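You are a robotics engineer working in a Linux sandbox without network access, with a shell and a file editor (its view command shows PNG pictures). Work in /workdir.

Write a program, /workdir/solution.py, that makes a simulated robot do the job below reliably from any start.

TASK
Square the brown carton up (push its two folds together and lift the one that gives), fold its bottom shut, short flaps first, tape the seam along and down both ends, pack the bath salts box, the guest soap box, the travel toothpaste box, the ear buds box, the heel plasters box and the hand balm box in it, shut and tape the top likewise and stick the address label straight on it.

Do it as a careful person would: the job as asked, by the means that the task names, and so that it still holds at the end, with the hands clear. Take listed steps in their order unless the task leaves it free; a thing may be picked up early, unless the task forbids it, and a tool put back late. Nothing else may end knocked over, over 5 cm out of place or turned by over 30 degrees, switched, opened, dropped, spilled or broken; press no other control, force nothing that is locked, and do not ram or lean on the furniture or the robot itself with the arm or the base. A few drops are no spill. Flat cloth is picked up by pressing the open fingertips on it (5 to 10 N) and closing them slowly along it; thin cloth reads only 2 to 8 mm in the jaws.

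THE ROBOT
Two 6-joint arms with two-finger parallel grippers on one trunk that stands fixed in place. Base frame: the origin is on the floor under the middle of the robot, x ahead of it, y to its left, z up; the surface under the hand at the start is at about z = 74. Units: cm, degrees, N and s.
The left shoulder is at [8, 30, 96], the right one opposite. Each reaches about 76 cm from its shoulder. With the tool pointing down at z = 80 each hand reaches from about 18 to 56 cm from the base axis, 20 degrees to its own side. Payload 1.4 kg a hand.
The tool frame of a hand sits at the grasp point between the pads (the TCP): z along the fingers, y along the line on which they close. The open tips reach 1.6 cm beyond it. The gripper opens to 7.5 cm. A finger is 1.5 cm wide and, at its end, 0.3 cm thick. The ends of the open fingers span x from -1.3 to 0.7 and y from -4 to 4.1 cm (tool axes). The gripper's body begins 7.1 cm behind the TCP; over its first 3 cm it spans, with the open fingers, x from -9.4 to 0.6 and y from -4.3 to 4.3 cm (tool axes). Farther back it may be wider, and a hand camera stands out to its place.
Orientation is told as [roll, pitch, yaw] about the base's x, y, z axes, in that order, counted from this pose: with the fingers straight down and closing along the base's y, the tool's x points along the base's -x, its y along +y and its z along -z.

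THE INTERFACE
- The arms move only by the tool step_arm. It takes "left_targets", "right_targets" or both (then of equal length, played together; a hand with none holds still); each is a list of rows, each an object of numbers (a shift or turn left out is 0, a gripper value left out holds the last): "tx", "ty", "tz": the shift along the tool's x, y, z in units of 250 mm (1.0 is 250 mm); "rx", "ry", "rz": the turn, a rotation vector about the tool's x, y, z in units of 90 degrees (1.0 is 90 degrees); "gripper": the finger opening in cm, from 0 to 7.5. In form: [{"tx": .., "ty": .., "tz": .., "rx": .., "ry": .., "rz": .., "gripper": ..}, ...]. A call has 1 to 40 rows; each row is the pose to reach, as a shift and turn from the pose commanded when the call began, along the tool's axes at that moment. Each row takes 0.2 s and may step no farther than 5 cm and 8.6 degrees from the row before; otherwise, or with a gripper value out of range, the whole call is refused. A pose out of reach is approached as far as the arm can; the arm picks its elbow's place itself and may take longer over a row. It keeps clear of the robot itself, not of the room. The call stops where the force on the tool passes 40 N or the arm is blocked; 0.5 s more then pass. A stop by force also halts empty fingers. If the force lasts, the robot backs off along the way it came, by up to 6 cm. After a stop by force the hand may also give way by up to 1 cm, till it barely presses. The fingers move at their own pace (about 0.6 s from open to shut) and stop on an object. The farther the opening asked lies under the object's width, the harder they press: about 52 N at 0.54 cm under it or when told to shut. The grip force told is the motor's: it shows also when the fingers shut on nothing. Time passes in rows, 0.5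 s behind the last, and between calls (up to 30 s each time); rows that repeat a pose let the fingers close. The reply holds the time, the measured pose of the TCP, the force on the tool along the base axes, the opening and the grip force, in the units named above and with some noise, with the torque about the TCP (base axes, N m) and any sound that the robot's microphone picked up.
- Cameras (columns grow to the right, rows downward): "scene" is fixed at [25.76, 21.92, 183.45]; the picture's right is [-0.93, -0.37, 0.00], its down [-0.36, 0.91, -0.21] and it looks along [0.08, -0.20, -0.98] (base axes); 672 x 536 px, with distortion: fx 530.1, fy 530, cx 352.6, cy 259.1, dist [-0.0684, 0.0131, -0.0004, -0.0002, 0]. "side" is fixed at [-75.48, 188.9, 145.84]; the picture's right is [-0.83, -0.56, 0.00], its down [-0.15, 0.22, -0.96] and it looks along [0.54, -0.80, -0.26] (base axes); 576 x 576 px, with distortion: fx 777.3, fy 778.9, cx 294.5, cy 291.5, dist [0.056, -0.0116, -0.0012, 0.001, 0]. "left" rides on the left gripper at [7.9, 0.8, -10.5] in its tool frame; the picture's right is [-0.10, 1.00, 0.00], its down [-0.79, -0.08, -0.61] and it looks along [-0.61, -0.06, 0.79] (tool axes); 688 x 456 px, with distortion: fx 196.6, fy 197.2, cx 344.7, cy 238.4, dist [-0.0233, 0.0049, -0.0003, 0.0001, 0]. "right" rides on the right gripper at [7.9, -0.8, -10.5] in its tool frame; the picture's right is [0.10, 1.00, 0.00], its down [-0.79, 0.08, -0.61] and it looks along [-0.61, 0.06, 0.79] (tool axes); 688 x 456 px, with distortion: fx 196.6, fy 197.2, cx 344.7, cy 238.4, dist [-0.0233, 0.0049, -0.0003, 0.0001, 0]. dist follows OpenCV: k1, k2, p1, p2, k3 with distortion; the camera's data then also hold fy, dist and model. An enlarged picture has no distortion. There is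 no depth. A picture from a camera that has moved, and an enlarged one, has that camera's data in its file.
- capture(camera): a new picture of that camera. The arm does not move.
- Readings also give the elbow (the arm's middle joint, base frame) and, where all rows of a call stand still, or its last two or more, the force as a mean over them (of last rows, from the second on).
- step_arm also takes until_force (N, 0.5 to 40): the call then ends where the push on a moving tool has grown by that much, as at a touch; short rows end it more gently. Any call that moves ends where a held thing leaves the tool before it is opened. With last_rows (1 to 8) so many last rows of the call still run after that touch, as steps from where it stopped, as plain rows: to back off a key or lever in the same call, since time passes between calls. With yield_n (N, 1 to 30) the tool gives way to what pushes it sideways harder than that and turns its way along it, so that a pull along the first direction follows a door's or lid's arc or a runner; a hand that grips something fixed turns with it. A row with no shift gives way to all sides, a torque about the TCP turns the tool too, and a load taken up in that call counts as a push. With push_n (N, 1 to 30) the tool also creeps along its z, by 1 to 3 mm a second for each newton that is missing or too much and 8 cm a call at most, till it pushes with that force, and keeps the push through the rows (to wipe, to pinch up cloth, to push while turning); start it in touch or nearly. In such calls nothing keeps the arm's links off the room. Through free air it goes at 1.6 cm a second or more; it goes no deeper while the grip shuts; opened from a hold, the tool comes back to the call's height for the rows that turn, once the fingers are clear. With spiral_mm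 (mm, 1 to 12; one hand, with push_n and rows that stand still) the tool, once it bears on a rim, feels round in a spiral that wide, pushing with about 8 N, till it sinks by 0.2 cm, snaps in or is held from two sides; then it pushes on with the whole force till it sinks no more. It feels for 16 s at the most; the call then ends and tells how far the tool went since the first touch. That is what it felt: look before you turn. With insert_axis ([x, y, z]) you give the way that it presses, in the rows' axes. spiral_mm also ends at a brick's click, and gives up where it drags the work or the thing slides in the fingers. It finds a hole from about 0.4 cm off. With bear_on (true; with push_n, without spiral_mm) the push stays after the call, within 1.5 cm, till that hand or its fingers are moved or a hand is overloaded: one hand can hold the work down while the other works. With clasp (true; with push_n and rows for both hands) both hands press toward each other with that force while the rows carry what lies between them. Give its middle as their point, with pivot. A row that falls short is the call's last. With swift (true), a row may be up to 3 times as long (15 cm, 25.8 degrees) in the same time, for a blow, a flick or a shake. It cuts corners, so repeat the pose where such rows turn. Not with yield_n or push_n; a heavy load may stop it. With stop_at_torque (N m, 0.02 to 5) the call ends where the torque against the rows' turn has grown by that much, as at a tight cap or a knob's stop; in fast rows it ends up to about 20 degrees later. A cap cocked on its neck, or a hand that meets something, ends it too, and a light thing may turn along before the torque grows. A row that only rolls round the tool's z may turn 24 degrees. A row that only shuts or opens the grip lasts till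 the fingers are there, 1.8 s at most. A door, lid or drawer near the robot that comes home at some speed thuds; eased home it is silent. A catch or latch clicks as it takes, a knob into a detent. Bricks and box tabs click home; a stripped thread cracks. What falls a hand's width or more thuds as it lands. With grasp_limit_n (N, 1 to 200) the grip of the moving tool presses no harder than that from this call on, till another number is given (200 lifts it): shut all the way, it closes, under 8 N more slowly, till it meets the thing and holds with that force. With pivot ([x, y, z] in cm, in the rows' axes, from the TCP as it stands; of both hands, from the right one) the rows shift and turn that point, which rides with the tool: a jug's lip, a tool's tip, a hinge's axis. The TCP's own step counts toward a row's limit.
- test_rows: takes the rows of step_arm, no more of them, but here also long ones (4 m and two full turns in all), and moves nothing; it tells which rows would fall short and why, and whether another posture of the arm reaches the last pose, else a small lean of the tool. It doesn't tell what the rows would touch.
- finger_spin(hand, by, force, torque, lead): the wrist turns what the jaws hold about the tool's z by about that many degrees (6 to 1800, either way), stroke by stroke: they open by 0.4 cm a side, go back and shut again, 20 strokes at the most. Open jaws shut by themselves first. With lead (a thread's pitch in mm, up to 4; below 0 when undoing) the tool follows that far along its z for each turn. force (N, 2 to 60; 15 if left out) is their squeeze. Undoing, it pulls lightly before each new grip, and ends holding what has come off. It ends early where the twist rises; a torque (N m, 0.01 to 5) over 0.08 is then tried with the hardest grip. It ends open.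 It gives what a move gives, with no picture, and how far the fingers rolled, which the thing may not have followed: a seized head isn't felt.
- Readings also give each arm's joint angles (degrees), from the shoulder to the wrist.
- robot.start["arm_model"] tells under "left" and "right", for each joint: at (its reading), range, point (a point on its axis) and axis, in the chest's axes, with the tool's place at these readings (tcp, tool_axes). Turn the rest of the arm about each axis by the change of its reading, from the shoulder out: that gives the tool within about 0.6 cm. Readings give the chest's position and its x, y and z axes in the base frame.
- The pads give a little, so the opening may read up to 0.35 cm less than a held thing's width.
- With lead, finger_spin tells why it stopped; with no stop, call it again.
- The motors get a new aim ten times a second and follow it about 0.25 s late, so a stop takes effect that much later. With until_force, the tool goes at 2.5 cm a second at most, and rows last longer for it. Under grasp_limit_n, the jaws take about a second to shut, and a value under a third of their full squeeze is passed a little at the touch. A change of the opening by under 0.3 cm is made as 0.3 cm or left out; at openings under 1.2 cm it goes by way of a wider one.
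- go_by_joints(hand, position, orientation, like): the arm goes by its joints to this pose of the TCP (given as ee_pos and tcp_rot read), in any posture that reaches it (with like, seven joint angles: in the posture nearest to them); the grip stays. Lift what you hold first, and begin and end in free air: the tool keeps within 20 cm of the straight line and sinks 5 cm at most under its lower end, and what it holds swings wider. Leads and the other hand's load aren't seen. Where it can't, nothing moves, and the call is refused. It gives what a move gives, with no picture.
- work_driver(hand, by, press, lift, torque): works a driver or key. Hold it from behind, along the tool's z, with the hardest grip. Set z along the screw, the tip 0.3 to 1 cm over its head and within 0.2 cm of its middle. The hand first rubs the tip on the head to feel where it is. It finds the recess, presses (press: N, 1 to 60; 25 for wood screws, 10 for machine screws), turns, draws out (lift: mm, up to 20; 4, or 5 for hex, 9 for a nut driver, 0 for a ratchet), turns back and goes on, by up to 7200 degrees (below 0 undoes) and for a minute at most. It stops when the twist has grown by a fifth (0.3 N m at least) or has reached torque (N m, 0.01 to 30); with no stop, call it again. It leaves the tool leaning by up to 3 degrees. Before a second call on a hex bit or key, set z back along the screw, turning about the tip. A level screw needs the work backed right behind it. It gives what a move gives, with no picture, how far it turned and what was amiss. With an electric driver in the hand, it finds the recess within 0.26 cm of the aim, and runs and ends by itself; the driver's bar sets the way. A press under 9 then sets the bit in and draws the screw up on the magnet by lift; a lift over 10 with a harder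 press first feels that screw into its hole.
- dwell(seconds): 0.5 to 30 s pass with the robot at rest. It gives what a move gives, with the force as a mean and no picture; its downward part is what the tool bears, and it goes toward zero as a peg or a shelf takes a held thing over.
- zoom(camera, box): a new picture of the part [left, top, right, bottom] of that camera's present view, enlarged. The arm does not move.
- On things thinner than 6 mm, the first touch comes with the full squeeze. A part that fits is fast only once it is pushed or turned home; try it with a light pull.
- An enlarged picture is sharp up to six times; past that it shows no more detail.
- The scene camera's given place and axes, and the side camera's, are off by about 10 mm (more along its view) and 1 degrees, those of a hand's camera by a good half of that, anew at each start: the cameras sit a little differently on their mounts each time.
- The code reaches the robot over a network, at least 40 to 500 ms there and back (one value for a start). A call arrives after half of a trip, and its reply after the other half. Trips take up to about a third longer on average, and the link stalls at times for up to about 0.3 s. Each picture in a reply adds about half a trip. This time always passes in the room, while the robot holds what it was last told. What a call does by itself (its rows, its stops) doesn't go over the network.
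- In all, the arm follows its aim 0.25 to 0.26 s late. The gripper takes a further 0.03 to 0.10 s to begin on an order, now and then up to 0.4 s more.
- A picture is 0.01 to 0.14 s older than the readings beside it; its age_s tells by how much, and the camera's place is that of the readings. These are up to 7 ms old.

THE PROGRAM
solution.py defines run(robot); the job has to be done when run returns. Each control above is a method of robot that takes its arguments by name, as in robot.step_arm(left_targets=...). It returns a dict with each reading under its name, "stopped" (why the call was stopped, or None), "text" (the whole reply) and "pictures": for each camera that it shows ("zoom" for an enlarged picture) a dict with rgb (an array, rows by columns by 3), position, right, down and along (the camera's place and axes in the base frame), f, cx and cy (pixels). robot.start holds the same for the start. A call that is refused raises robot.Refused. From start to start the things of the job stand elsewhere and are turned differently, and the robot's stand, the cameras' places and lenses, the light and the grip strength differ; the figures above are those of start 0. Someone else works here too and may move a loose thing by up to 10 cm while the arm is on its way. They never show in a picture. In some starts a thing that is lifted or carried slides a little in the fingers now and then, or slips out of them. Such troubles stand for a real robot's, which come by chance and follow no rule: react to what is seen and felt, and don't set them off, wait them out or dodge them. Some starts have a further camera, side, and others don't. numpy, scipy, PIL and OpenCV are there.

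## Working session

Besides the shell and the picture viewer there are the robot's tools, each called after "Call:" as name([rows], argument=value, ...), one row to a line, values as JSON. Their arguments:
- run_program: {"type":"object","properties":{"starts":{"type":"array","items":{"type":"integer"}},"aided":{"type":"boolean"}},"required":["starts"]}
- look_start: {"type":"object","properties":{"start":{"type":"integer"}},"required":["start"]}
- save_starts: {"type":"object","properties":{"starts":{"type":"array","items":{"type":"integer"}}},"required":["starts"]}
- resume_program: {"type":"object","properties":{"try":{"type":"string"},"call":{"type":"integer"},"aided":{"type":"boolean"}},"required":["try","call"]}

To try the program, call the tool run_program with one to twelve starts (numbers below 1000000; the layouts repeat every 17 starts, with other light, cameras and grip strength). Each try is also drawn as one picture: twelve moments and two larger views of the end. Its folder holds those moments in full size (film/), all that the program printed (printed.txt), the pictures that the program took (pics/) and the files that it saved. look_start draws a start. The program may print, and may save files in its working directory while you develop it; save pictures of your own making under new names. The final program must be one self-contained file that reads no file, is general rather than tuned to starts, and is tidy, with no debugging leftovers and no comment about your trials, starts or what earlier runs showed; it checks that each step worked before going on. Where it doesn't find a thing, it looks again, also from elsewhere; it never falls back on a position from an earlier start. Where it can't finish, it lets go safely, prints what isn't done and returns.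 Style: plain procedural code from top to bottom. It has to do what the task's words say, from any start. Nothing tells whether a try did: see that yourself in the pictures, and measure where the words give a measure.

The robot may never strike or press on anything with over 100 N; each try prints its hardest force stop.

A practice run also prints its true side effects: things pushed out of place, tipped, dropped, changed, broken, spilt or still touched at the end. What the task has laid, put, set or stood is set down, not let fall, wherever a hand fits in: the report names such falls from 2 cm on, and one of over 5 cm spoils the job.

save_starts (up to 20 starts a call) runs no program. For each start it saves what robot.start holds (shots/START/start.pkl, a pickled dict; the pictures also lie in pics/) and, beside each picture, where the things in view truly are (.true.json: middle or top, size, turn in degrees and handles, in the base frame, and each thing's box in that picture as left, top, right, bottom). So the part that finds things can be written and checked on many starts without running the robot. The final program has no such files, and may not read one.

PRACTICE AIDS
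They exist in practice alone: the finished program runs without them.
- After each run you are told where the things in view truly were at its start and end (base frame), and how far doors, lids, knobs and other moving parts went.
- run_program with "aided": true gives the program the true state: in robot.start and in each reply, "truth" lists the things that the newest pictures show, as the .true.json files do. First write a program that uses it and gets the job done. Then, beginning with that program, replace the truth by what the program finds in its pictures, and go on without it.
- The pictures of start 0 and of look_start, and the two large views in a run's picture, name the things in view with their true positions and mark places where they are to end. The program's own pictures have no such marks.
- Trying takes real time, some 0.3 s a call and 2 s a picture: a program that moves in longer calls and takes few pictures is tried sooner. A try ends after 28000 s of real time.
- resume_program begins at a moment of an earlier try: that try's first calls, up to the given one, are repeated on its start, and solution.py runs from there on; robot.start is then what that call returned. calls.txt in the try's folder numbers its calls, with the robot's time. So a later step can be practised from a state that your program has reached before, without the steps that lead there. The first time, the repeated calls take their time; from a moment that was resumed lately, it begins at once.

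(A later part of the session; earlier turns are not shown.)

Call:
run_program(starts=[105,106,107,118,119,120,121,125,126,127,130,131], aided=true)

```text
start 105: the program ran to its end; ended at 2293 s after 948 calls; force stops 0; side effects: none; picture: runs/124_start105/film.png
truly, at the start (base frame, cm): brown carton middle [43.6, 1.1, 74.2], turned -86.0 degrees; bath salts box middle [46.0, 23.7, 76.0], turned 5.0 degrees; brown carton inside top [39.2, 0.8, 81.8], turned -86.0 degrees; guest soap box middle [47.3, 33.7, 75.5], turned 4.0 degrees; travel toothpaste box middle [63.1, 9.1, 75.4], turned -94.0 degrees; ear buds box middle [66.1, -11.2, 75.9], turned 135.0 degrees; heel plasters box middle [33.7, 30.7, 75.2], turned 24.0 degrees; hand balm box middle [33.7, -32.5, 76.0], turned 17.0 degrees; address label middle [58.7, 35.6, 81.5], turned -112.0 degrees; brown carton back bottom flap middle [35.7, -14.4, 75.1], turned to 0.0 degrees (shut 90.0, open 0.0); brown carton front bottom flap middle [34.8, 0.6, 74.2], turned to 0.0 degrees (shut 90.0, open 0.0); brown carton right bottom flap middle [36.4, -17.9, 74.4], turned to -0.0 degrees (shut 90.0, open 0.0); brown carton left bottom flap middle [34.9, 4.1, 74.8], turned to 0.0 degrees (shut 90.0, open 0.0); brown carton back wall middle [44.6, -13.8, 75.1], turned to 178.0 degrees (shut 90.0, open 0.0); brown carton right wall middle [44.8, -17.4, 74.4], turned to 2.0 degrees (shut 90.0, open 0.0); brown carton left wall middle [43.4, 4.6, 74.8], turned to 2.0 degrees (shut 90.0, open 0.0)
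truly, at the end (base frame, cm): brown carton middle [52.1, -1.5, 79.2], turned -27.0 degrees; bath salts box middle [48.7, -5.5, 76.6], turned 151.0 degrees; brown carton inside top [48.7, -8.3, 74.8], turned -27.0 degrees; guest soap box middle [53.7, -13.9, 76.2], turned -32.0 degrees; travel toothpaste box middle [43.2, -9.5, 76.1], turned 153.0 degrees; ear buds box middle [50.1, -6.0, 80.4], turned -123.0 degrees; heel plasters box middle [56.7, -8.4, 75.9], turned -28.0 degrees; hand balm box middle [46.8, -13.1, 79.6], turned 154.0 degrees; address label middle [50.2, -5.1, 84.6], turned -117.0 degrees; brown carton back wall middle [45.7, -15.4, 79.2], turned to 92.0 degrees (shut 90.0, open 0.0); brown carton back top flap middle [47.4, -12.0, 84.3], turned to 90.3 degrees (shut 90.0, open 0.0); red tape gun middle [56.6, -36.2, 76.9], turned 7.0 degrees; label feeder middle [61.1, 34.6, 77.7], turned -112.0 degrees; brown carton right top flap middle [55.4, -11.9, 83.9], turned to 90.0 degrees (shut 90.0, open 0.0); brown carton left top flap middle [42.4, -5.0, 83.9], turned to 90.0 degrees (shut 90.0, open 0.0); brown carton back bottom flap middle [47.4, -12.0, 74.2], turned to 90.0 degrees (shut 90.0, open 0.0)
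truly, parts that move: brown carton back bottom flap turns from 90 (shut) to 0 (open) degrees: 0 at the start, -12.1 to 90.4 on the way, 90 at the end; brown carton front bottom flap turns from 90 (shut) to 0 (open) degrees: 0 at the start, -1.2 to 90.4 on the way, 90 at the end; brown carton right bottom flap turns from 90 (shut) to 0 (open) degrees: -0 at the start, -0 to 152 on the way, 89.7 at the end; brown carton left bottom flap turns from 90 (shut) to 0 (open) degrees: 0 at the start, -0.3 to 151.4 on the way, 89.7 at the end; brown carton back wall turns from 90 (shut) to 0 (open) degrees: 178 at the start, 45 to 178 on the way, 92 at the end; brown carton right wall turns from 90 (shut) to 0 (open) degrees: 2 at the start, 2 to 135 on the way, 88 at the end; brown carton left wall turns from 90 (shut) to 0 (open) degrees: 2 at the start, 2 to 135 on the way, 88 at the end; brown carton left top flap turns from 90 (shut) to 0 (open) degrees: 0 at the start, 0 to 131.1 on the way, 90 at the end
582 pack the bath salts box Trouble: a move was stopped
ALL DONE

start 106: the program ran to its end; ended at 1438 s after 630 calls; force stops 0; side effects: none; picture: runs/124_start106/film.png
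truly, at the start (base frame, cm): brown carton middle [41.7, 0.3, 74.2], turned -63.0 degrees; bath salts box middle [36.9, 39.8, 76.0], turned -112.0 degrees; brown carton inside top [37.7, -1.7, 81.8], turned -63.0 degrees; guest soap box middle [38.3, 29.3, 75.5], turned 3.0 degrees; travel toothpaste box middle [63.6, 15.8, 75.4], turned 111.0 degrees; ear buds box middle [60.9, -27.8, 75.9], turned -164.0 degrees; heel plasters box middle [52.5, 19.9, 75.2], turned 0.0 degrees; hand balm box middle [34.5, -29.7, 76.0], turned -136.0 degrees; address label middle [60.7, 33.7, 81.5], turned -106.0 degrees; brown carton left bottom flap middle [32.5, -0.3, 74.8], turned to 0.0 degrees (shut 90.0, open 0.0); brown carton front bottom flap middle [33.7, -3.7, 74.2], turned to 0.0 degrees (shut 90.0, open 0.0); brown carton left top flap middle [47.7, 7.3, 74.8], turned to 0.0 degrees (shut 90.0, open 0.0); brown carton left wall middle [40.1, 3.5, 74.8], turned to 2.0 degrees (shut 90.0, open 0.0); brown carton back bottom flap middle [40.5, -17.1, 75.1], turned to 0.0 degrees (shut 90.0, open 0.0); brown carton front top flap middle [49.6, 4.3, 74.2], turned to 0.0 degrees (shut 90.0, open 0.0); brown carton right bottom flap middle [42.4, -20.0, 74.4], turned to -0.0 degrees (shut 90.0, open 0.0)
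truly, at the end (base frame, cm): brown carton middle [43.2, 23.7, 92.2], turned 13.0 degrees; bath salts box middle [36.9, 39.8, 76.0], turned -112.0 degrees; brown carton inside top [41.8, 29.9, 86.0], turned 13.0 degrees; guest soap box middle [38.2, 29.3, 75.5], turned 3.0 degrees; travel toothpaste box middle [68.3, 21.6, 75.4], turned -179.0 degrees; ear buds box middle [55.6, -39.6, 75.9], turned 170.0 degrees; heel plasters box middle [51.2, 47.9, 75.2], turned 22.0 degrees; hand balm box middle [35.8, -39.5, 76.0], turned -18.0 degrees; address label middle [60.7, 33.7, 81.5], turned -106.0 degrees; red tape gun middle [43.4, -54.5, 76.9], turned 37.0 degrees; brown carton left bottom flap middle [34.8, 28.6, 86.2], turned to 88.8 degrees (shut 90.0, open 0.0); brown carton front bottom flap middle [41.4, 31.4, 91.2], turned to 52.9 degrees (shut 90.0, open 0.0); brown carton back bottom flap middle [41.3, 34.7, 81.9], turned to 39.8 degrees (shut 90.0, open 0.0); brown carton left wall middle [32.1, 23.3, 84.8], turned to 87.4 degrees (shut 90.0, open 0.0)
truly, parts that move: brown carton left bottom flap turns from 90 (shut) to 0 (open) degrees: 0 at the start, -0.1 to 148 on the way, 88.8 at the end; brown carton front bottom flap turns from 90 (shut) to 0 (open) degrees: 0 at the start, -0.7 to 90.3 on the way, 52.9 at the end; brown carton left top flap turns from 90 (shut) to 0 (open) degrees: 0 at the start, 0 to 2.7 on the way, 0.9 at the end; brown carton left wall turns from 90 (shut) to 0 (open) degrees: 2 at the start, 2 to 135 on the way, 87.4 at the end; brown carton back bottom flap turns from 90 (shut) to 0 (open) degrees: 0 at the start, -10.5 to 76.6 on the way, 39.8 at the end; brown carton front top flap turns from 90 (shut) to 0 (open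) degrees: 0 at the start, -1 to 3.3 on the way, 0.7 at the end; brown carton right bottom flap turns from 90 (shut) to 0 (open) degrees: -0 at the start, -0 to 153.2 on the way, 91.7 at the end; brown carton back wall turns from 90 (shut) to 0 (open) degrees: 178 at the start, 45 to 178 on the way, 92.6 at the end
110 make room Trouble: a move was stopped
400 tape the bottom Trouble: the tape does not take hold
434 tape the bottom Trouble: the carton is not to be made out
458 tape the bottom Trouble: the carton is not to be made out
483 tape the bottom Trouble: the carton is not to be made out
507 tape the bottom Trouble: the carton is not to be made out
532 tape the bottom Trouble: the carton is not to be made out
556 tape the bottom Trouble: the carton is not to be made out
581 tape the bottom Trouble: the carton is not to be made out
605 tape the bottom Trouble: the carton is not to be made out
630 tape the bottom Trouble: the carton is not to be made out
GAVE UP tape the bottom

start 107: the program ran to its end; ended at 2383 s after 957 calls; force stops 0; side effects: none; picture: runs/124_start107/film.png
truly, at the start (base frame, cm): brown carton middle [50.3, 3.5, 74.2], turned -90.0 degrees; bath salts box middle [52.3, 31.6, 76.0], turned -140.0 degrees; brown carton inside top [45.8, 3.5, 81.8], turned -90.0 degrees; guest soap box middle [43.6, 20.6, 75.5], turned 149.0 degrees; travel toothpaste box middle [70.2, 3.2, 75.4], turned -93.0 degrees; ear buds box middle [60.4, -30.4, 75.9], turned 28.0 degrees; heel plasters box middle [54.5, 46.1, 75.2], turned -149.0 degrees; hand balm box middle [46.7, -31.2, 76.0], turned -75.0 degrees; address label middle [69.8, 25.5, 81.5], turned -74.0 degrees; brown carton back bottom flap middle [41.3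, -11.5, 75.1], turned to 0.0 degrees (shut 90.0, open 0.0); brown carton front bottom flap middle [41.4, 3.5, 74.2], turned to 0.0 degrees (shut 90.0, open 0.0); brown carton left bottom flap middle [41.8, 7.0, 74.8], turned to 0.0 degrees (shut 90.0, open 0.0); brown carton back wall middle [50.2, -11.5, 75.1], turned to 178.0 degrees (shut 90.0, open 0.0); brown carton left wall middle [50.3, 7.0, 74.8], turned to 2.0 degrees (shut 90.0, open 0.0); brown carton back top flap middle [59.1, -11.5, 75.1], turned to 0.0 degrees (shut 90.0, open 0.0); brown carton front top flap middle [59.1, 3.5, 74.2], turned to 0.0 degrees (shut 90.0, open 0.0)
truly, at the end (base frame, cm): brown carton middle [52.5, -1.0, 79.2], turned -28.0 degrees; bath salts box middle [49.2, -4.3, 76.6], turned -32.0 degrees; brown carton inside top [48.9, -7.8, 74.8], turned -28.0 degrees; guest soap box middle [53.8, -13.0, 76.2], turned 144.0 degrees; travel toothpaste box middle [43.4, -8.5, 76.1], turned 152.0 degrees; ear buds box middle [49.5, -6.0, 80.4], turned 59.0 degrees; heel plasters box middle [56.9, -7.5, 75.9], turned 149.0 degrees; hand balm box middle [46.4, -11.6, 79.6], turned -28.0 degrees; address label middle [50.6, -4.3, 84.5], turned -118.0 degrees; red tape gun middle [50.6, -45.1, 76.9], turned 5.0 degrees; brown carton back wall middle [45.7, -14.8, 79.2], turned to 91.9 degrees (shut 90.0, open 0.0); brown carton back top flap middle [47.5, -11.4, 84.3], turned to 90.3 degrees (shut 90.0, open 0.0); brown carton right top flap middle [55.5, -11.4, 83.9], turned to 90.0 degrees (shut 90.0, open 0.0); brown carton left top flap middle [42.6, -4.3, 83.9], turned to 90.0 degrees (shut 90.0, open 0.0); brown carton back bottom flap middle [47.5, -11.4, 74.2], turned to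 90.0 degrees (shut 90.0, open 0.0); brown carton front top flap middle [50.7, -4.4, 84.3], turned to 90.3 degrees (shut 90.0, open 0.0)
truly, parts that move: brown carton back bottom flap turns from 90 (shut) to 0 (open) degrees: 0 at the start, -10.7 to 90.4 on the way, 90 at the end; brown carton front bottom flap turns from 90 (shut) to 0 (open) degrees: 0 at the start, -1.5 to 90.4 on the way, 90 at the end; brown carton left bottom flap turns from 90 (shut) to 0 (open) degrees: 0 at the start, 0 to 153.6 on the way, 89.7 at the end; brown carton back wall turns from 90 (shut) to 0 (open) degrees: 178 at the start, 47.5 to 178 on the way, 91.9 at the end; brown carton left wall turns from 90 (shut) to 0 (open) degrees: 2 at the start, 2 to 132.5 on the way, 88.1 at the end; brown carton back top flap turns from 90 (shut) to 0 (open) degrees: 0 at the start, -3.9 to 90.3 on the way, 90.3 at the end; brown carton front top flap turns from 90 (shut) to 0 (open) degrees: 0 at the start, -0.9 to 90.3 on the way, 90.3 at the end; brown carton left top flap turns from 90 (shut) to 0 (open) degrees: 0 at the start, 0 to 131.1 on the way, 90 at the end
ALL DONE

start 118: the program ran to its end; ended at 2184 s after 951 calls; force stops 0; side effects: none; picture: runs/124_start118/film.png
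truly, at the start (base frame, cm): brown carton middle [36.6, 10.4, 74.2], turned -105.0 degrees; bath salts box middle [34.6, 58.5, 76.0], turned 52.0 degrees; brown carton inside top [32.3, 11.6, 81.8], turned -105.0 degrees; guest soap box middle [25.4, 31.3, 75.5], turned -176.0 degrees; travel toothpaste box middle [51.7, 30.1, 75.4], turned -143.0 degrees; ear buds box middle [52.4, -9.7, 75.9], turned -122.0 degrees; heel plasters box middle [28.2, 44.5, 75.2], turned -124.0 degrees; hand balm box middle [24.6, -22.5, 76.0], turned 33.0 degrees; address label middle [44.9, 44.3, 81.5], turned -85.0 degrees; brown carton back bottom flap middle [24.1, -1.7, 75.1], turned to 0.0 degrees (shut 90.0, open 0.0); brown carton front bottom flap middle [28.0, 12.8, 74.2], turned to 0.0 degrees (shut 90.0, open 0.0); brown carton back wall middle [32.7, -4.0, 75.1], turned to 178.0 degrees (shut 90.0, open 0.0); brown carton left bottom flap middle [29.3, 16.0, 74.8], turned to 0.0 degrees (shut 90.0, open 0.0); label feeder middle [47.5, 44.5, 77.7], turned -85.0 degrees; brown carton left wall middle [37.5, 13.8, 74.8], turned to 2.0 degrees (shut 90.0, open 0.0); brown carton back top flap middle [41.2, -6.3, 75.1], turned to 0.0 degrees (shut 90.0, open 0.0)
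truly, at the end (base frame, cm): brown carton middle [50.9, -6.7, 79.2], turned -32.0 degrees; bath salts box middle [47.4, -10.0, 76.6], turned 154.0 degrees; brown carton inside top [46.8, -13.2, 74.8], turned -32.0 degrees; guest soap box middle [51.0, -18.9, 76.2], turned 148.0 degrees; travel toothpaste box middle [41.5, -13.0, 76.1], turned -37.0 degrees; ear buds box middle [48.1, -11.2, 80.4], turned -124.0 degrees; heel plasters box middle [54.9, -14.0, 75.9], turned 148.0 degrees; address label middle [48.6, -10.6, 84.6], turned -124.0 degrees; red tape gun middle [43.0, -36.2, 76.9], turned 7.0 degrees; brown carton back top flap middle [45.3, -16.8, 84.3], turned to 90.1 degrees (shut 90.0, open 0.0); brown carton back wall middle [43.3, -20.0, 79.2], turned to 92.6 degrees (shut 90.0, open 0.0); brown carton right top flap middle [53.3, -17.4, 83.9], turned to 90.1 degrees (shut 90.0, open 0.0); brown carton left top flap middle [40.9, -9.3, 83.9], turned to 90.0 degrees (shut 90.0, open 0.0); brown carton front top flap middle [48.9, -9.9, 84.3], turned to 90.3 degrees (shut 90.0, open 0.0); brown carton back bottom flap middle [45.3, -16.8, 74.2], turned to 90.0 degrees (shut 90.0, open 0.0); brown carton right wall middle [56.6, -19.3, 79.2], turned to 87.4 degrees (shut 90.0, open 0.0)
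truly, parts that move: brown carton back bottom flap turns from 90 (shut) to 0 (open) degrees: 0 at the start, -12.4 to 90.4 on the way, 90 at the end; brown carton front bottom flap turns from 90 (shut) to 0 (open) degrees: 0 at the start, -0.8 to 90.4 on the way, 90 at the end; brown carton back wall turns from 90 (shut) to 0 (open) degrees: 178 at the start, 45 to 178 on the way, 92.6 at the end; brown carton left bottom flap turns from 90 (shut) to 0 (open) degrees: 0 at the start, -0.1 to 152.5 on the way, 89.7 at the end; brown carton left wall turns from 90 (shut) to 0 (open) degrees: 2 at the start, 2 to 135 on the way, 87.4 at the end; brown carton back top flap turns from 90 (shut) to 0 (open) degrees: 0 at the start, -3.5 to 90.3 on the way, 90.1 at the end; brown carton front top flap turns from 90 (shut) to 0 (open) degrees: 0 at the start, -0.7 to 90.3 on the way, 90.3 at the end; brown carton left top flap turns from 90 (shut) to 0 (open) degrees: 0 at the start, 0 to 131.1 on the way, 90 at the end
94 make room Trouble: the hand balm box has moved
ALL DONE

start 119: the program ran to its end; ended at 2597 s after 1131 calls; force stops 0; side effects: none; picture: runs/124_start119/film.png
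truly, at the start (base frame, cm): brown carton middle [39.8, 4.5, 74.2], turned -59.0 degrees; bath salts box middle [43.3, 26.3, 76.0], turned -60.0 degrees; brown carton inside top [36.0, 2.2, 81.8], turned -59.0 degrees; guest soap box middle [31.6, 27.5, 75.5], turned -6.0 degrees; travel toothpaste box middle [60.0, 16.1, 75.4], turned -26.0 degrees; ear buds box middle [63.2, 4.4, 75.9], turned 141.0 degrees; heel plasters box middle [38.9, 44.4, 75.2], turned 6.0 degrees; hand balm box middle [27.3, -25.2, 76.0], turned 65.0 degrees; address label middle [63.1, 33.4, 81.5], turned -91.0 degrees; brown carton left bottom flap middle [30.7, 3.1, 74.8], turned to 0.0 degrees (shut 90.0, open 0.0); brown carton front bottom flap middle [32.2, -0.1, 74.2], turned to 0.0 degrees (shut 90.0, open 0.0); brown carton back bottom flap middle [40.0, -12.9, 75.1], turned to 0.0 degrees (shut 90.0, open 0.0); brown carton left wall middle [38.0, 7.5, 74.8], turned to 2.0 degrees (shut 90.0, open 0.0); brown carton back wall middle [47.6, -8.3, 75.1], turned to 178.0 degrees (shut 90.0, open 0.0); brown carton left top flap middle [45.3, 11.9, 74.8], turned to 0.0 degrees (shut 90.0, open 0.0); brown carton front top flap middle [47.4, 9.1, 74.2], turned to 0.0 degrees (shut 90.0, open 0.0)
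truly, at the end (base frame, cm): brown carton middle [52.3, -1.2, 79.2], turned -28.0 degrees; bath salts box middle [49.4, -5.1, 76.6], turned 153.0 degrees; brown carton inside top [48.7, -8.0, 74.8], turned -28.0 degrees; guest soap box middle [53.4, -13.6, 76.2], turned -28.0 degrees; travel toothpaste box middle [43.2, -8.9, 76.1], turned 152.0 degrees; ear buds box middle [49.5, -6.6, 80.4], turned -121.0 degrees; heel plasters box middle [57.0, -8.2, 75.9], turned -27.0 degrees; hand balm box middle [46.5, -12.2, 79.6], turned -29.0 degrees; address label middle [50.2, -4.8, 84.6], turned -118.0 degrees; red tape gun middle [49.0, -29.2, 76.9], turned -11.0 degrees; brown carton back wall middle [45.7, -15.1, 79.2], turned to 92.4 degrees (shut 90.0, open 0.0); brown carton back top flap middle [47.5, -11.7, 84.3], turned to 90.1 degrees (shut 90.0, open 0.0); brown carton right top flap middle [55.4, -11.8, 83.9], turned to 90.1 degrees (shut 90.0, open 0.0); brown carton left top flap middle [42.5, -4.6, 83.9], turned to 90.0 degrees (shut 90.0, open 0.0); brown carton back bottom flap middle [47.5, -11.7, 74.2], turned to 90.0 degrees (shut 90.0, open 0.0); label feeder middle [65.7, 33.4, 77.7], turned -91.0 degrees
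truly, parts that move: brown carton left bottom flap turns from 90 (shut) to 0 (open) degrees: 0 at the start, -0.4 to 145.2 on the way, 89.7 at the end; brown carton front bottom flap turns from 90 (shut) to 0 (open) degrees: 0 at the start, -1.5 to 90.3 on the way, 90 at the end; brown carton back bottom flap turns from 90 (shut) to 0 (open) degrees: 0 at the start, -11.4 to 90.3 on the way, 90 at the end; brown carton left wall turns from 90 (shut) to 0 (open) degrees: 2 at the start, 2 to 133.6 on the way, 87.6 at the end; brown carton back wall turns from 90 (shut) to 0 (open) degrees: 178 at the start, 46.4 to 178 on the way, 92.4 at the end; brown carton left top flap turns from 90 (shut) to 0 (open) degrees: 0 at the start, 0 to 146.2 on the way, 90 at the end; brown carton front top flap turns from 90 (shut) to 0 (open) degrees: 0 at the start, -1.9 to 90.3 on the way, 90.3 at the end; brown carton back top flap turns from 90 (shut) to 0 (open) degrees: 0 at the start, -4 to 90.3 on the way, 90.1 at the end
275 square the carton up Trouble: the carton stays flat
654 pack the travel toothpaste box Trouble: the hand does not get at the travel toothpaste box
ALL DONE

start 120: the program ran to its end; ended at 2228 s after 957 calls; force stops 0; side effects: none; picture: runs/124_start120/film.png
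truly, at the start (base frame, cm): brown carton middle [48.7, 7.1, 74.2], turned -86.0 degrees; bath salts box middle [40.3, 48.9, 76.0], turned -84.0 degrees; brown carton inside top [44.2, 6.7, 81.8], turned -86.0 degrees; guest soap box middle [49.9, 40.6, 75.5], turned 144.0 degrees; travel toothpaste box middle [69.3, 14.7, 75.4], turned -65.0 degrees; ear buds box middle [69.6, -2.4, 75.9], turned -159.0 degrees; heel plasters box middle [45.1, 27.2, 75.2], turned 50.0 degrees; hand balm box middle [56.5, -26.3, 76.0], turned 57.0 degrees; address label middle [61.7, 40.8, 81.5], turned -101.0 degrees; brown carton back bottom flap middle [40.9, -8.5, 75.1], turned to 0.0 degrees (shut 90.0, open 0.0); brown carton right bottom flap middle [41.5, -12.0, 74.4], turned to -0.0 degrees (shut 90.0, open 0.0); brown carton front bottom flap middle [39.8, 6.4, 74.2], turned to 0.0 degrees (shut 90.0, open 0.0); brown carton left bottom flap middle [40.0, 10.0, 74.8], turned to 0.0 degrees (shut 90.0, open 0.0); brown carton back wall middle [49.7, -7.9, 75.1], turned to 178.0 degrees (shut 90.0, open 0.0); brown carton left wall middle [48.4, 10.6, 74.8], turned to 2.0 degrees (shut 90.0, open 0.0); brown carton back top flap middle [58.6, -7.3, 75.1], turned to 0.0 degrees (shut 90.0, open 0.0)
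truly, at the end (base frame, cm): brown carton middle [52.3, -1.1, 79.2], turned -28.0 degrees; bath salts box middle [49.5, -4.1, 76.6], turned -25.0 degrees; brown carton inside top [48.7, -7.9, 74.8], turned -28.0 degrees; guest soap box middle [53.9, -12.8, 76.2], turned 153.0 degrees; travel toothpaste box middle [43.7, -7.6, 76.5], turned 125.0 degrees; ear buds box middle [49.6, -6.0, 80.4], turned -121.0 degrees; heel plasters box middle [56.8, -8.2, 75.9], turned -29.0 degrees; hand balm box middle [46.7, -12.0, 79.8], turned 154.0 degrees; address label middle [50.5, -4.8, 84.5], turned -118.0 degrees; red tape gun middle [51.9, -39.8, 76.9], turned -8.0 degrees; brown carton back wall middle [45.5, -14.9, 79.2], turned to 91.9 degrees (shut 90.0, open 0.0); brown carton back top flap middle [47.3, -11.5, 84.3], turned to 90.3 degrees (shut 90.0, open 0.0); brown carton right top flap middle [55.3, -11.6, 83.9], turned to 90.0 degrees (shut 90.0, open 0.0); brown carton left top flap middle [42.4, -4.4, 83.9], turned to 90.0 degrees (shut 90.0, open 0.0); label feeder middle [64.2, 40.3, 77.7], turned -101.0 degrees; brown carton back bottom flap middle [47.3, -11.5, 74.2], turned to 90.0 degrees (shut 90.0, open 0.0)
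truly, parts that move: brown carton back bottom flap turns from 90 (shut) to 0 (open) degrees: 0 at the start, -11.4 to 90.4 on the way, 90 at the end; brown carton right bottom flap turns from 90 (shut) to 0 (open) degrees: -0 at the start, -0 to 149.1 on the way, 89.7 at the end; brown carton front bottom flap turns from 90 (shut) to 0 (open) degrees: 0 at the start, -1.3 to 90.4 on the way, 90 at the end; brown carton left bottom flap turns from 90 (shut) to 0 (open) degrees: 0 at the start, -0.6 to 153.1 on the way, 89.7 at the end; brown carton back wall turns from 90 (shut) to 0 (open) degrees: 178 at the start, 46.5 to 178 on the way, 91.9 at the end; brown carton left wall turns from 90 (shut) to 0 (open) degrees: 2 at the start, 2 to 133.5 on the way, 88.1 at the end; brown carton back top flap turns from 90 (shut) to 0 (open) degrees: 0 at the start, -5.1 to 90.3 on the way, 90.3 at the end; brown carton left top flap turns from 90 (shut) to 0 (open) degrees: 0 at the start, 0 to 131.1 on the way, 90 at the end
ALL DONE

start 121: the program ran to its end; ended at 2447 s after 1038 calls; force stops 0; side effects: none; picture: runs/124_start121/film.png
truly, at the start (base frame, cm): brown carton middle [49.2, -9.2, 74.2], turned -91.0 degrees; bath salts box middle [39.9, 29.5, 76.0], turned -13.0 degrees; brown carton inside top [44.8, -9.1, 81.8], turned -91.0 degrees; guest soap box middle [36.9, 13.5, 75.5], turned 115.0 degrees; travel toothpaste box middle [67.2, 0.0, 75.4], turned -96.0 degrees; ear buds box middle [66.8, -37.4, 75.9], turned 73.0 degrees; heel plasters box middle [55.6, 15.0, 75.2], turned -94.0 degrees; hand balm box middle [42.9, -38.8, 76.0], turned 71.0 degrees; address label middle [64.7, 18.4, 81.5], turned -80.0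 degrees; brown carton back bottom flap middle [40.1, -24.0, 75.1], turned to 0.0 degrees (shut 90.0, open 0.0); brown carton right bottom flap middle [40.5, -27.6, 74.4], turned to -0.0 degrees (shut 90.0, open 0.0); brown carton back wall middle [49.0, -24.2, 75.1], turned to 178.0 degrees (shut 90.0, open 0.0); brown carton front bottom flap middle [40.3, -9.1, 74.2], turned to 0.0 degrees (shut 90.0, open 0.0); brown carton left bottom flap middle [40.8, -5.6, 74.8], turned to 0.0 degrees (shut 90.0, open 0.0); brown carton left wall middle [49.3, -5.7, 74.8], turned to 2.0 degrees (shut 90.0, open 0.0); brown carton back top flap middle [57.9, -24.3, 75.1], turned to 0.0 degrees (shut 90.0, open 0.0)
truly, at the end (base frame, cm): brown carton middle [47.8, -0.5, 79.2], turned -33.0 degrees; bath salts box middle [44.7, -3.7, 76.6], turned 148.0 degrees; brown carton inside top [43.6, -6.9, 74.8], turned -33.0 degrees; guest soap box middle [47.8, -12.5, 76.2], turned 147.0 degrees; travel toothpaste box middle [37.9, -7.1, 76.1], turned -31.0 degrees; ear buds box middle [44.6, -4.9, 80.4], turned -125.0 degrees; heel plasters box middle [51.9, -7.5, 75.9], turned -31.0 degrees; hand balm box middle [41.1, -10.8, 79.6], turned -32.0 degrees; address label middle [45.8, -3.8, 84.5], turned -123.0 degrees; brown carton back top flap middle [42.0, -10.5, 84.3], turned to 90.2 degrees (shut 90.0, open 0.0); brown carton back wall middle [40.0, -13.7, 79.2], turned to 92.4 degrees (shut 90.0, open 0.0); brown carton right top flap middle [50.0, -11.2, 83.9], turned to 90.0 degrees (shut 90.0, open 0.0); brown carton right wall middle [53.3, -13.1, 79.2], turned to 87.6 degrees (shut 90.0, open 0.0); brown carton back bottom flap middle [42.0, -10.5, 74.2], turned to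 90.0 degrees (shut 90.0, open 0.0); brown carton left top flap middle [37.8, -3.0, 83.9], turned to 90.0 degrees (shut 90.0, open 0.0); red tape gun middle [50.7, -57.0, 76.9], turned -19.0 degrees
truly, parts that move: brown carton back bottom flap turns from 90 (shut) to 0 (open) degrees: 0 at the start, -11.3 to 90.4 on the way, 90 at the end; brown carton right bottom flap turns from 90 (shut) to 0 (open) degrees: -0 at the start, -0 to 147.7 on the way, 89.7 at the end; brown carton back wall turns from 90 (shut) to 0 (open) degrees: 178 at the start, 46.1 to 178 on the way, 92.4 at the end; brown carton front bottom flap turns from 90 (shut) to 0 (open) degrees: 0 at the start, -1.3 to 90.4 on the way, 90 at the end; brown carton left bottom flap turns from 90 (shut) to 0 (open) degrees: 0 at the start, -0.6 to 151.1 on the way, 89.7 at the end; brown carton left wall turns from 90 (shut) to 0 (open) degrees: 2 at the start, 2 to 133.9 on the way, 87.6 at the end; brown carton back top flap turns from 90 (shut) to 0 (open) degrees: 0 at the start, -4.1 to 90.3 on the way, 90.2 at the end; brown carton left top flap turns from 90 (shut) to 0 (open) degrees: 0 at the start, 0 to 143.7 on the way, 90 at the end
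694 pack the hand balm box Trouble: the hand balm box has moved
ALL DONE

start 125: the program ran to its end; ended at 2431 s after 1004 calls; force stops 0; side effects: none; picture: runs/124_start125/film.png
truly, at the start (base frame, cm): brown carton middle [50.0, -4.4, 74.2], turned -92.0 degrees; bath salts box middle [39.8, 28.4, 76.0], turned 125.0 degrees; brown carton inside top [45.6, -4.2, 81.8], turned -92.0 degrees; guest soap box middle [41.3, 15.3, 75.5], turned 130.0 degrees; travel toothpaste box middle [68.9, 14.8, 75.4], turned 177.0 degrees; ear buds box middle [71.3, -19.7, 75.9], turned 28.0 degrees; heel plasters box middle [56.3, 19.3, 75.2], turned -32.0 degrees; hand balm box middle [47.2, -37.6, 76.0], turned 87.0 degrees; address label middle [67.0, 29.2, 81.5], turned -86.0 degrees; brown carton back bottom flap middle [40.6, -19.0, 75.1], turned to 0.0 degrees (shut 90.0, open 0.0); brown carton right bottom flap middle [40.9, -22.6, 74.4], turned to -0.0 degrees (shut 90.0, open 0.0); brown carton front bottom flap middle [41.2, -4.1, 74.2], turned to 0.0 degrees (shut 90.0, open 0.0); brown carton left bottom flap middle [41.7, -0.6, 74.8], turned to 0.0 degrees (shut 90.0, open 0.0); brown carton back wall middle [49.5, -19.4, 75.1], turned to 178.0 degrees (shut 90.0, open 0.0); brown carton right wall middle [49.4, -22.9, 74.4], turned to 2.0 degrees (shut 90.0, open 0.0); brown carton left wall middle [50.2, -0.9, 74.8], turned to 2.0 degrees (shut 90.0, open 0.0)
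truly, at the end (base frame, cm): brown carton middle [52.6, -1.0, 79.2], turned -27.0 degrees; bath salts box middle [49.6, -4.8, 76.6], turned -25.0 degrees; brown carton inside top [49.1, -7.8, 74.8], turned -27.0 degrees; guest soap box middle [53.5, -13.1, 76.2], turned 153.0 degrees; travel toothpaste box middle [43.6, -8.4, 76.1], turned -32.0 degrees; ear buds box middle [49.7, -5.9, 80.4], turned 60.0 degrees; heel plasters box middle [57.3, -7.8, 75.9], turned -27.0 degrees; hand balm box middle [46.8, -12.1, 79.6], turned -27.0 degrees; address label middle [50.7, -4.2, 84.5], turned -117.0 degrees; brown carton back wall middle [46.1, -15.0, 79.2], turned to 92.4 degrees (shut 90.0, open 0.0); brown carton back top flap middle [47.9, -11.6, 84.3], turned to 90.3 degrees (shut 90.0, open 0.0); red tape gun middle [52.5, -50.4, 76.9], turned -4.0 degrees; brown carton right top flap middle [55.8, -11.5, 83.9], turned to 90.0 degrees (shut 90.0, open 0.0); brown carton left top flap middle [42.8, -4.5, 83.9], turned to 90.0 degrees (shut 90.0, open 0.0); brown carton back bottom flap middle [47.9, -11.6, 74.2], turned to 90.0 degrees (shut 90.0, open 0.0); brown carton front top flap middle [50.8, -4.4, 84.3], turned to 90.3 degrees (shut 90.0, open 0.0)
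truly, parts that move: brown carton back bottom flap turns from 90 (shut) to 0 (open) degrees: 0 at the start, -10.8 to 90.4 on the way, 90 at the end; brown carton right bottom flap turns from 90 (shut) to 0 (open) degrees: -0 at the start, -0.2 to 148.4 on the way, 89.7 at the end; brown carton front bottom flap turns from 90 (shut) to 0 (open) degrees: 0 at the start, -1.4 to 90.4 on the way, 90 at the end; brown carton left bottom flap turns from 90 (shut) to 0 (open) degrees: 0 at the start, 0 to 152.9 on the way, 89.7 at the end; brown carton back wall turns from 90 (shut) to 0 (open) degrees: 178 at the start, 46.9 to 178 on the way, 92.4 at the end; brown carton right wall turns from 90 (shut) to 0 (open) degrees: 2 at the start, 2 to 133.1 on the way, 87.6 at the end; brown carton left wall turns from 90 (shut) to 0 (open) degrees: 2 at the start, 2 to 133.1 on the way, 87.6 at the end; brown carton left top flap turns from 90 (shut) to 0 (open) degrees: 0 at the start, 0 to 144.6 on the way, 90 at the end
ALL DONE

start 126: the program ran to its end; ended at 2346 s after 915 calls; force stops 0; side effects: none; picture: runs/124_start126/film.png
truly, at the start (base frame, cm): brown carton middle [38.1, 9.2, 74.2], turned -78.0 degrees; bath salts box middle [40.6, 51.7, 76.0], turned -42.0 degrees; brown carton inside top [33.7, 8.3, 81.8], turned -78.0 degrees; guest soap box middle [27.6, 51.5, 75.5], turned -87.0 degrees; travel toothpaste box middle [55.1, 23.8, 75.4], turned -69.0 degrees; ear buds box middle [63.3, -14.5, 75.9], turned 100.0 degrees; heel plasters box middle [32.1, 32.9, 75.2], turned 76.0 degrees; hand balm box middle [45.9, -24.6, 76.0], turned 106.0 degrees; address label middle [55.3, 41.4, 81.5], turned -101.0 degrees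; red tape gun middle [46.8, -38.3, 76.9], turned -5.0 degrees; brown carton right bottom flap middle [33.6, -10.6, 74.4], turned to -0.0 degrees (shut 90.0, open 0.0); brown carton back bottom flap middle [32.5, -7.3, 75.1], turned to 0.0 degrees (shut 90.0, open 0.0); brown carton right wall middle [41.9, -8.9, 74.4], turned to 2.0 degrees (shut 90.0, open 0.0); brown carton back wall middle [41.2, -5.4, 75.1], turned to 178.0 degrees (shut 90.0, open 0.0); brown carton back top flap middle [49.9, -3.6, 75.1], turned to 0.0 degrees (shut 90.0, open 0.0)
truly, at the end (base frame, cm): brown carton middle [52.0, -0.6, 79.2], turned -31.0 degrees; bath salts box middle [49.3, -3.3, 76.6], turned 151.0 degrees; brown carton inside top [48.0, -7.1, 74.8], turned -31.0 degrees; guest soap box middle [53.0, -12.1, 76.2], turned 147.0 degrees; travel toothpaste box middle [43.7, -6.4, 76.5], turned 110.0 degrees; ear buds box middle [49.6, -5.5, 80.4], turned 58.0 degrees; heel plasters box middle [56.3, -7.8, 75.9], turned -30.0 degrees; hand balm box middle [46.3, -11.5, 79.9], turned -34.0 degrees; address label middle [50.2, -4.2, 84.5], turned -122.0 degrees; red tape gun middle [47.0, -38.7, 76.9], turned -5.0 degrees; brown carton back wall middle [44.5, -13.9, 79.2], turned to 92.0 degrees (shut 90.0, open 0.0); label feeder middle [57.8, 40.9, 77.7], turned -101.0 degrees; brown carton back top flap middle [46.4, -10.7, 84.3], turned to 90.3 degrees (shut 90.0, open 0.0); brown carton right top flap middle [54.5, -11.2, 83.9], turned to 90.0 degrees (shut 90.0, open 0.0); brown carton left top flap middle [42.0, -3.3, 83.9], turned to 90.0 degrees (shut 90.0, open 0.0); brown carton back bottom flap middle [46.4, -10.7, 74.2], turned to 90.0 degrees (shut 90.0, open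 0.0)
truly, parts that move: brown carton right bottom flap turns from 90 (shut) to 0 (open) degrees: -0 at the start, -0.2 to 148 on the way, 89.7 at the end; brown carton back bottom flap turns from 90 (shut) to 0 (open) degrees: 0 at the start, -11.8 to 90.3 on the way, 90 at the end; brown carton right wall turns from 90 (shut) to 0 (open) degrees: 2 at the start, 2 to 129.1 on the way, 88 at the end; brown carton back wall turns from 90 (shut) to 0 (open) degrees: 178 at the start, 50.9 to 178 on the way, 92 at the end; brown carton back top flap turns from 90 (shut) to 0 (open) degrees: 0 at the start, -4.1 to 90.3 on the way, 90.3 at the end; brown carton left top flap turns from 90 (shut) to 0 (open) degrees: 0 at the start, 0 to 137 on the way, 90 at the end; brown carton left wall turns from 90 (shut) to 0 (open) degrees: 2 at the start, 2 to 129.1 on the way, 88 at the end; brown carton front top flap turns from 90 (shut) to 0 (open) degrees: 0 at the start, -2.1 to 90.3 on the way, 90.3 at the end
ALL DONE

start 127: the program ran to its end; ended at 2477 s after 1002 calls; force stops 0; side effects: none; picture: runs/124_start127/film.png
truly, at the start (base frame, cm): brown carton middle [49.9, -10.3, 74.2], turned -87.0 degrees; bath salts box middle [37.7, 11.4, 76.0], turned 80.0 degrees; brown carton inside top [45.4, -10.5, 81.8], turned -87.0 degrees; guest soap box middle [50.4, 34.3, 75.5], turned -117.0 degrees; travel toothpaste box middle [64.3, 13.2, 75.4], turned 22.0 degrees; ear buds box middle [68.9, -38.0, 75.9], turned 48.0 degrees; heel plasters box middle [69.1, -12.6, 75.2], turned -173.0 degrees; hand balm box middle [50.2, -40.0, 76.0], turned 30.0 degrees; address label middle [62.8, 25.8, 81.5], turned -65.0 degrees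; brown carton front bottom flap middle [41.0, -10.8, 74.2], turned to 0.0 degrees (shut 90.0, open 0.0); brown carton left bottom flap middle [41.2, -7.2, 74.8], turned to 0.0 degrees (shut 90.0, open 0.0); brown carton back bottom flap middle [41.8, -25.7, 75.1], turned to 0.0 degrees (shut 90.0, open 0.0); brown carton right bottom flap middle [42.4, -29.2, 74.4], turned to -0.0 degrees (shut 90.0, open 0.0); brown carton left wall middle [49.7, -6.8, 74.8], turned to 2.0 degrees (shut 90.0, open 0.0); brown carton back wall middle [50.7, -25.3, 75.1], turned to 178.0 degrees (shut 90.0, open 0.0); brown carton right wall middle [50.9, -28.8, 74.4], turned to 2.0 degrees (shut 90.0, open 0.0)
truly, at the end (base frame, cm): brown carton middle [52.5, -1.0, 79.2], turned -28.0 degrees; bath salts box middle [49.8, -4.0, 76.6], turned -28.0 degrees; brown carton inside top [48.9, -7.8, 74.8], turned -28.0 degrees; guest soap box middle [54.0, -12.4, 76.2], turned 152.0 degrees; travel toothpaste box middle [45.2, -6.9, 76.1], turned 154.0 degrees; ear buds box middle [49.8, -5.8, 80.4], turned 59.0 degrees; heel plasters box middle [57.1, -7.9, 75.9], turned 150.0 degrees; hand balm box middle [46.5, -11.8, 79.3], turned 152.0 degrees; address label middle [50.7, -4.6, 84.5], turned -118.0 degrees; brown carton back wall middle [45.8, -14.8, 79.2], turned to 91.9 degrees (shut 90.0, open 0.0); brown carton back top flap middle [47.6, -11.5, 84.3], turned to 90.3 degrees (shut 90.0, open 0.0); brown carton right top flap middle [55.6, -11.5, 83.9], turned to 90.0 degrees (shut 90.0, open 0.0); brown carton left top flap middle [42.7, -4.4, 83.9], turned to 90.0 degrees (shut 90.0, open 0.0); red tape gun middle [56.5, -53.5, 76.9], turned 8.0 degrees; brown carton back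 bottom flap middle [47.6, -11.5, 74.2], turned to 90.0 degrees (shut 90.0, open 0.0); label feeder middle [65.1, 26.9, 77.7], turned -65.0 degrees
truly, parts that move: brown carton front bottom flap turns from 90 (shut) to 0 (open) degrees: 0 at the start, -0.7 to 90.3 on the way, 90 at the end; brown carton left bottom flap turns from 90 (shut) to 0 (open) degrees: 0 at the start, -0.1 to 145.6 on the way, 89.7 at the end; brown carton back bottom flap turns from 90 (shut) to 0 (open) degrees: 0 at the start, -11.3 to 90.3 on the way, 90 at the end; brown carton right bottom flap turns from 90 (shut) to 0 (open) degrees: -0 at the start, -0.1 to 150 on the way, 89.7 at the end; brown carton left wall turns from 90 (shut) to 0 (open) degrees: 2 at the start, 2 to 135 on the way, 88.1 at the end; brown carton back wall turns from 90 (shut) to 0 (open) degrees: 178 at the start, 45 to 178 on the way, 91.9 at the end; brown carton right wall turns from 90 (shut) to 0 (open) degrees: 2 at the start, 2 to 135 on the way, 88.1 at the end; brown carton left top flap turns from 90 (shut) to 0 (open) degrees: 0 at the start, 0 to 131.1 on the way, 90 at the end
547 pack the travel toothpaste box Trouble: the travel toothpaste box has moved
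969 put the tape gun back Trouble: a move was stopped
ALL DONE

start 130: the program ran to its end; ended at 2214 s after 970 calls; force stops 0; side effects: none; picture: runs/124_start130/film.png
truly, at the start (base frame, cm): brown carton middle [35.5, 11.6, 74.2], turned -84.0 degrees; bath salts box middle [33.5, 51.9, 76.0], turned 146.0 degrees; brown carton inside top [31.0, 11.1, 81.8], turned -84.0 degrees; guest soap box middle [32.4, 29.2, 75.5], turned 80.0 degrees; travel toothpaste box middle [34.2, 39.9, 75.4], turned 15.0 degrees; ear buds box middle [57.7, 4.2, 75.9], turned -167.0 degrees; heel plasters box middle [56.2, 21.4, 75.2], turned 22.0 degrees; hand balm box middle [26.8, -19.7, 76.0], turned 92.0 degrees; address label middle [50.1, 34.9, 81.5], turned -89.0 degrees; brown carton back bottom flap middle [28.3, -4.3, 75.1], turned to 0.0 degrees (shut 90.0, open 0.0); brown carton front bottom flap middle [26.6, 10.6, 74.2], turned to 0.0 degrees (shut 90.0, open 0.0); brown carton back wall middle [37.2, -3.3, 75.1], turned to 178.0 degrees (shut 90.0, open 0.0); brown carton left bottom flap middle [26.6, 14.1, 74.8], turned to 0.0 degrees (shut 90.0, open 0.0); brown carton left wall middle [35.1, 15.1, 74.8], turned to 2.0 degrees (shut 90.0, open 0.0); brown carton back top flap middle [46.0, -2.3, 75.1], turned to 0.0 degrees (shut 90.0, open 0.0); brown carton front top flap middle [44.3, 12.6, 74.2], turned to 0.0 degrees (shut 90.0, open 0.0)
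truly, at the end (base frame, cm): brown carton middle [52.6, -1.7, 79.2], turned -28.0 degrees; bath salts box middle [50.3, -3.9, 76.6], turned -25.0 degrees; brown carton inside top [49.0, -8.4, 74.8], turned -28.0 degrees; guest soap box middle [54.4, -13.2, 76.2], turned -30.0 degrees; travel toothpaste box middle [45.0, -8.0, 76.4], turned 138.0 degrees; ear buds box middle [49.8, -6.9, 80.4], turned -118.0 degrees; heel plasters box middle [57.2, -8.5, 75.9], turned -27.0 degrees; hand balm box middle [46.9, -12.7, 79.7], turned 152.0 degrees; address label middle [51.0, -5.2, 84.6], turned -118.0 degrees; red tape gun middle [44.8, -35.9, 76.9], turned 21.0 degrees; label feeder middle [52.7, 34.9, 77.7], turned -89.0 degrees; brown carton back wall middle [45.8, -15.4, 79.2], turned to 91.9 degrees (shut 90.0, open 0.0); brown carton back top flap middle [47.6, -12.1, 84.3], turned to 90.3 degrees (shut 90.0, open 0.0); brown carton right top flap middle [55.6, -12.1, 83.9], turned to 90.0 degrees (shut 90.0, open 0.0); brown carton left top flap middle [42.7, -5.0, 83.9], turned to 90.0 degrees (shut 90.0, open 0.0); brown carton back bottom flap middle [47.6, -12.1, 74.2], turned to 90.0 degrees (shut 90.0, open 0.0)
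truly, parts that move: brown carton back bottom flap turns from 90 (shut) to 0 (open) degrees: 0 at the start, -12 to 90.4 on the way, 90 at the end; brown carton front bottom flap turns from 90 (shut) to 0 (open) degrees: 0 at the start, -0.5 to 90.3 on the way, 90 at the end; brown carton back wall turns from 90 (shut) to 0 (open) degrees: 178 at the start, 49.2 to 178 on the way, 91.9 at the end; brown carton left bottom flap turns from 90 (shut) to 0 (open) degrees: 0 at the start, -0.1 to 150.1 on the way, 89.7 at the end; brown carton left wall turns from 90 (shut) to 0 (open) degrees: 2 at the start, 2 to 130.8 on the way, 88.1 at the end; brown carton back top flap turns from 90 (shut) to 0 (open) degrees: 0 at the start, -4 to 90.3 on the way, 90.3 at the end; brown carton front top flap turns from 90 (shut) to 0 (open) degrees: 0 at the start, -1.6 to 90.3 on the way, 90.3 at the end; brown carton left top flap turns from 90 (shut) to 0 (open) degrees: 0 at the start, 0 to 137.6 on the way, 90 at the end
112 make room Trouble: the heel plasters box has moved
ALL DONE

start 131: the program ran to its end; ended at 2380 s after 1017 calls; force stops 0; side effects: none; picture: runs/124_start131/film.png
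truly, at the start (base frame, cm): bath salts box middle [36.9, 27.2, 76.0], turned 73.0 degrees; brown carton inside top [44.5, 7.5, 81.8], turned -90.0 degrees; guest soap box middle [41.4, 49.0, 75.5], turned 18.0 degrees; travel toothpaste box middle [69.6, 23.5, 75.4], turned -2.0 degrees; ear buds box middle [66.8, -0.1, 75.9], turned -74.0 degrees; heel plasters box middle [47.0, 23.4, 75.2], turned -113.0 degrees; hand balm box middle [69.6, -22.5, 76.0], turned 86.0 degrees; address label middle [61.5, 37.5, 81.5], turned -90.0 degrees; brown carton back bottom flap middle [40.1, -7.5, 75.1], turned to 0.0 degrees (shut 90.0, open 0.0); brown carton right bottom flap middle [40.5, -11.0, 74.4], turned to -0.0 degrees (shut 90.0, open 0.0); brown carton front bottom flap middle [40.1, 7.5, 74.2], turned to 0.0 degrees (shut 90.0, open 0.0); brown carton left bottom flap middle [40.5, 11.0, 74.8], turned to 0.0 degrees (shut 90.0, open 0.0); brown carton back wall middle [49.0, -7.5, 75.1], turned to 178.0 degrees (shut 90.0, open 0.0); brown carton right wall middle [49.0, -11.0, 74.4], turned to 2.0 degrees (shut 90.0, open 0.0); brown carton left wall middle [49.0, 11.0, 74.8], turned to 2.0 degrees (shut 90.0, open 0.0); brown carton back top flap middle [57.9, -7.5, 75.1], turned to 0.0 degrees (shut 90.0, open 0.0)
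truly, at the end (base frame, cm): brown carton middle [51.4, -0.2, 79.2], turned -31.0 degrees; bath salts box middle [47.8, -3.4, 76.6], turned 149.0 degrees; brown carton inside top [47.4, -6.8, 74.8], turned -31.0 degrees; guest soap box middle [52.2, -12.2, 76.2], turned -39.0 degrees; travel toothpaste box middle [41.9, -6.8, 76.1], turned 143.0 degrees; ear buds box middle [48.6, -5.1, 80.4], turned 59.0 degrees; heel plasters box middle [55.7, -7.2, 75.9], turned 148.0 degrees; hand balm box middle [45.1, -11.1, 79.6], turned -31.0 degrees; address label middle [49.2, -3.3, 84.5], turned -121.0 degrees; red tape gun middle [52.9, -37.5, 76.9], turned 5.0 degrees; brown carton back wall middle [43.9, -13.6, 79.2], turned to 91.9 degrees (shut 90.0, open 0.0); brown carton back top flap middle [45.8, -10.4, 84.3], turned to 90.3 degrees (shut 90.0, open 0.0); brown carton right top flap middle [53.9, -10.8, 83.9], turned to 90.0 degrees (shut 90.0, open 0.0); label feeder middle [64.1, 37.5, 77.7], turned -90.0 degrees; brown carton left top flap middle [41.4, -3.1, 83.9], turned to 90.0 degrees (shut 90.0, open 0.0); brown carton back bottom flap middle [45.8, -10.4, 74.2], turned to 90.0 degrees (shut 90.0, open 0.0)
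truly, parts that move: brown carton back bottom flap turns from 90 (shut) to 0 (open) degrees: 0 at the start, -11.7 to 90.4 on the way, 90 at the end; brown carton right bottom flap turns from 90 (shut) to 0 (open) degrees: -0 at the start, -0.1 to 151.1 on the way, 89.7 at the end; brown carton front bottom flap turns from 90 (shut) to 0 (open) degrees: 0 at the start, -0.8 to 90.3 on the way, 90 at the end; brown carton left bottom flap turns from 90 (shut) to 0 (open) degrees: 0 at the start, 0 to 147.7 on the way, 89.7 at the end; brown carton back wall turns from 90 (shut) to 0 (open) degrees: 178 at the start, 45 to 178 on the way, 91.9 at the end; brown carton right wall turns from 90 (shut) to 0 (open) degrees: 2 at the start, 2 to 135 on the way, 88.1 at the end; brown carton left wall turns from 90 (shut) to 0 (open) degrees: 2 at the start, 2 to 135 on the way, 88.1 at the end; brown carton back top flap turns from 90 (shut) to 0 (open) degrees: 0 at the start, -3.8 to 90.3 on the way, 90.3 at the end
111 make room Trouble: the hand balm box has moved
638 pack the bath salts box Trouble: a move was stopped
ALL DONE
```

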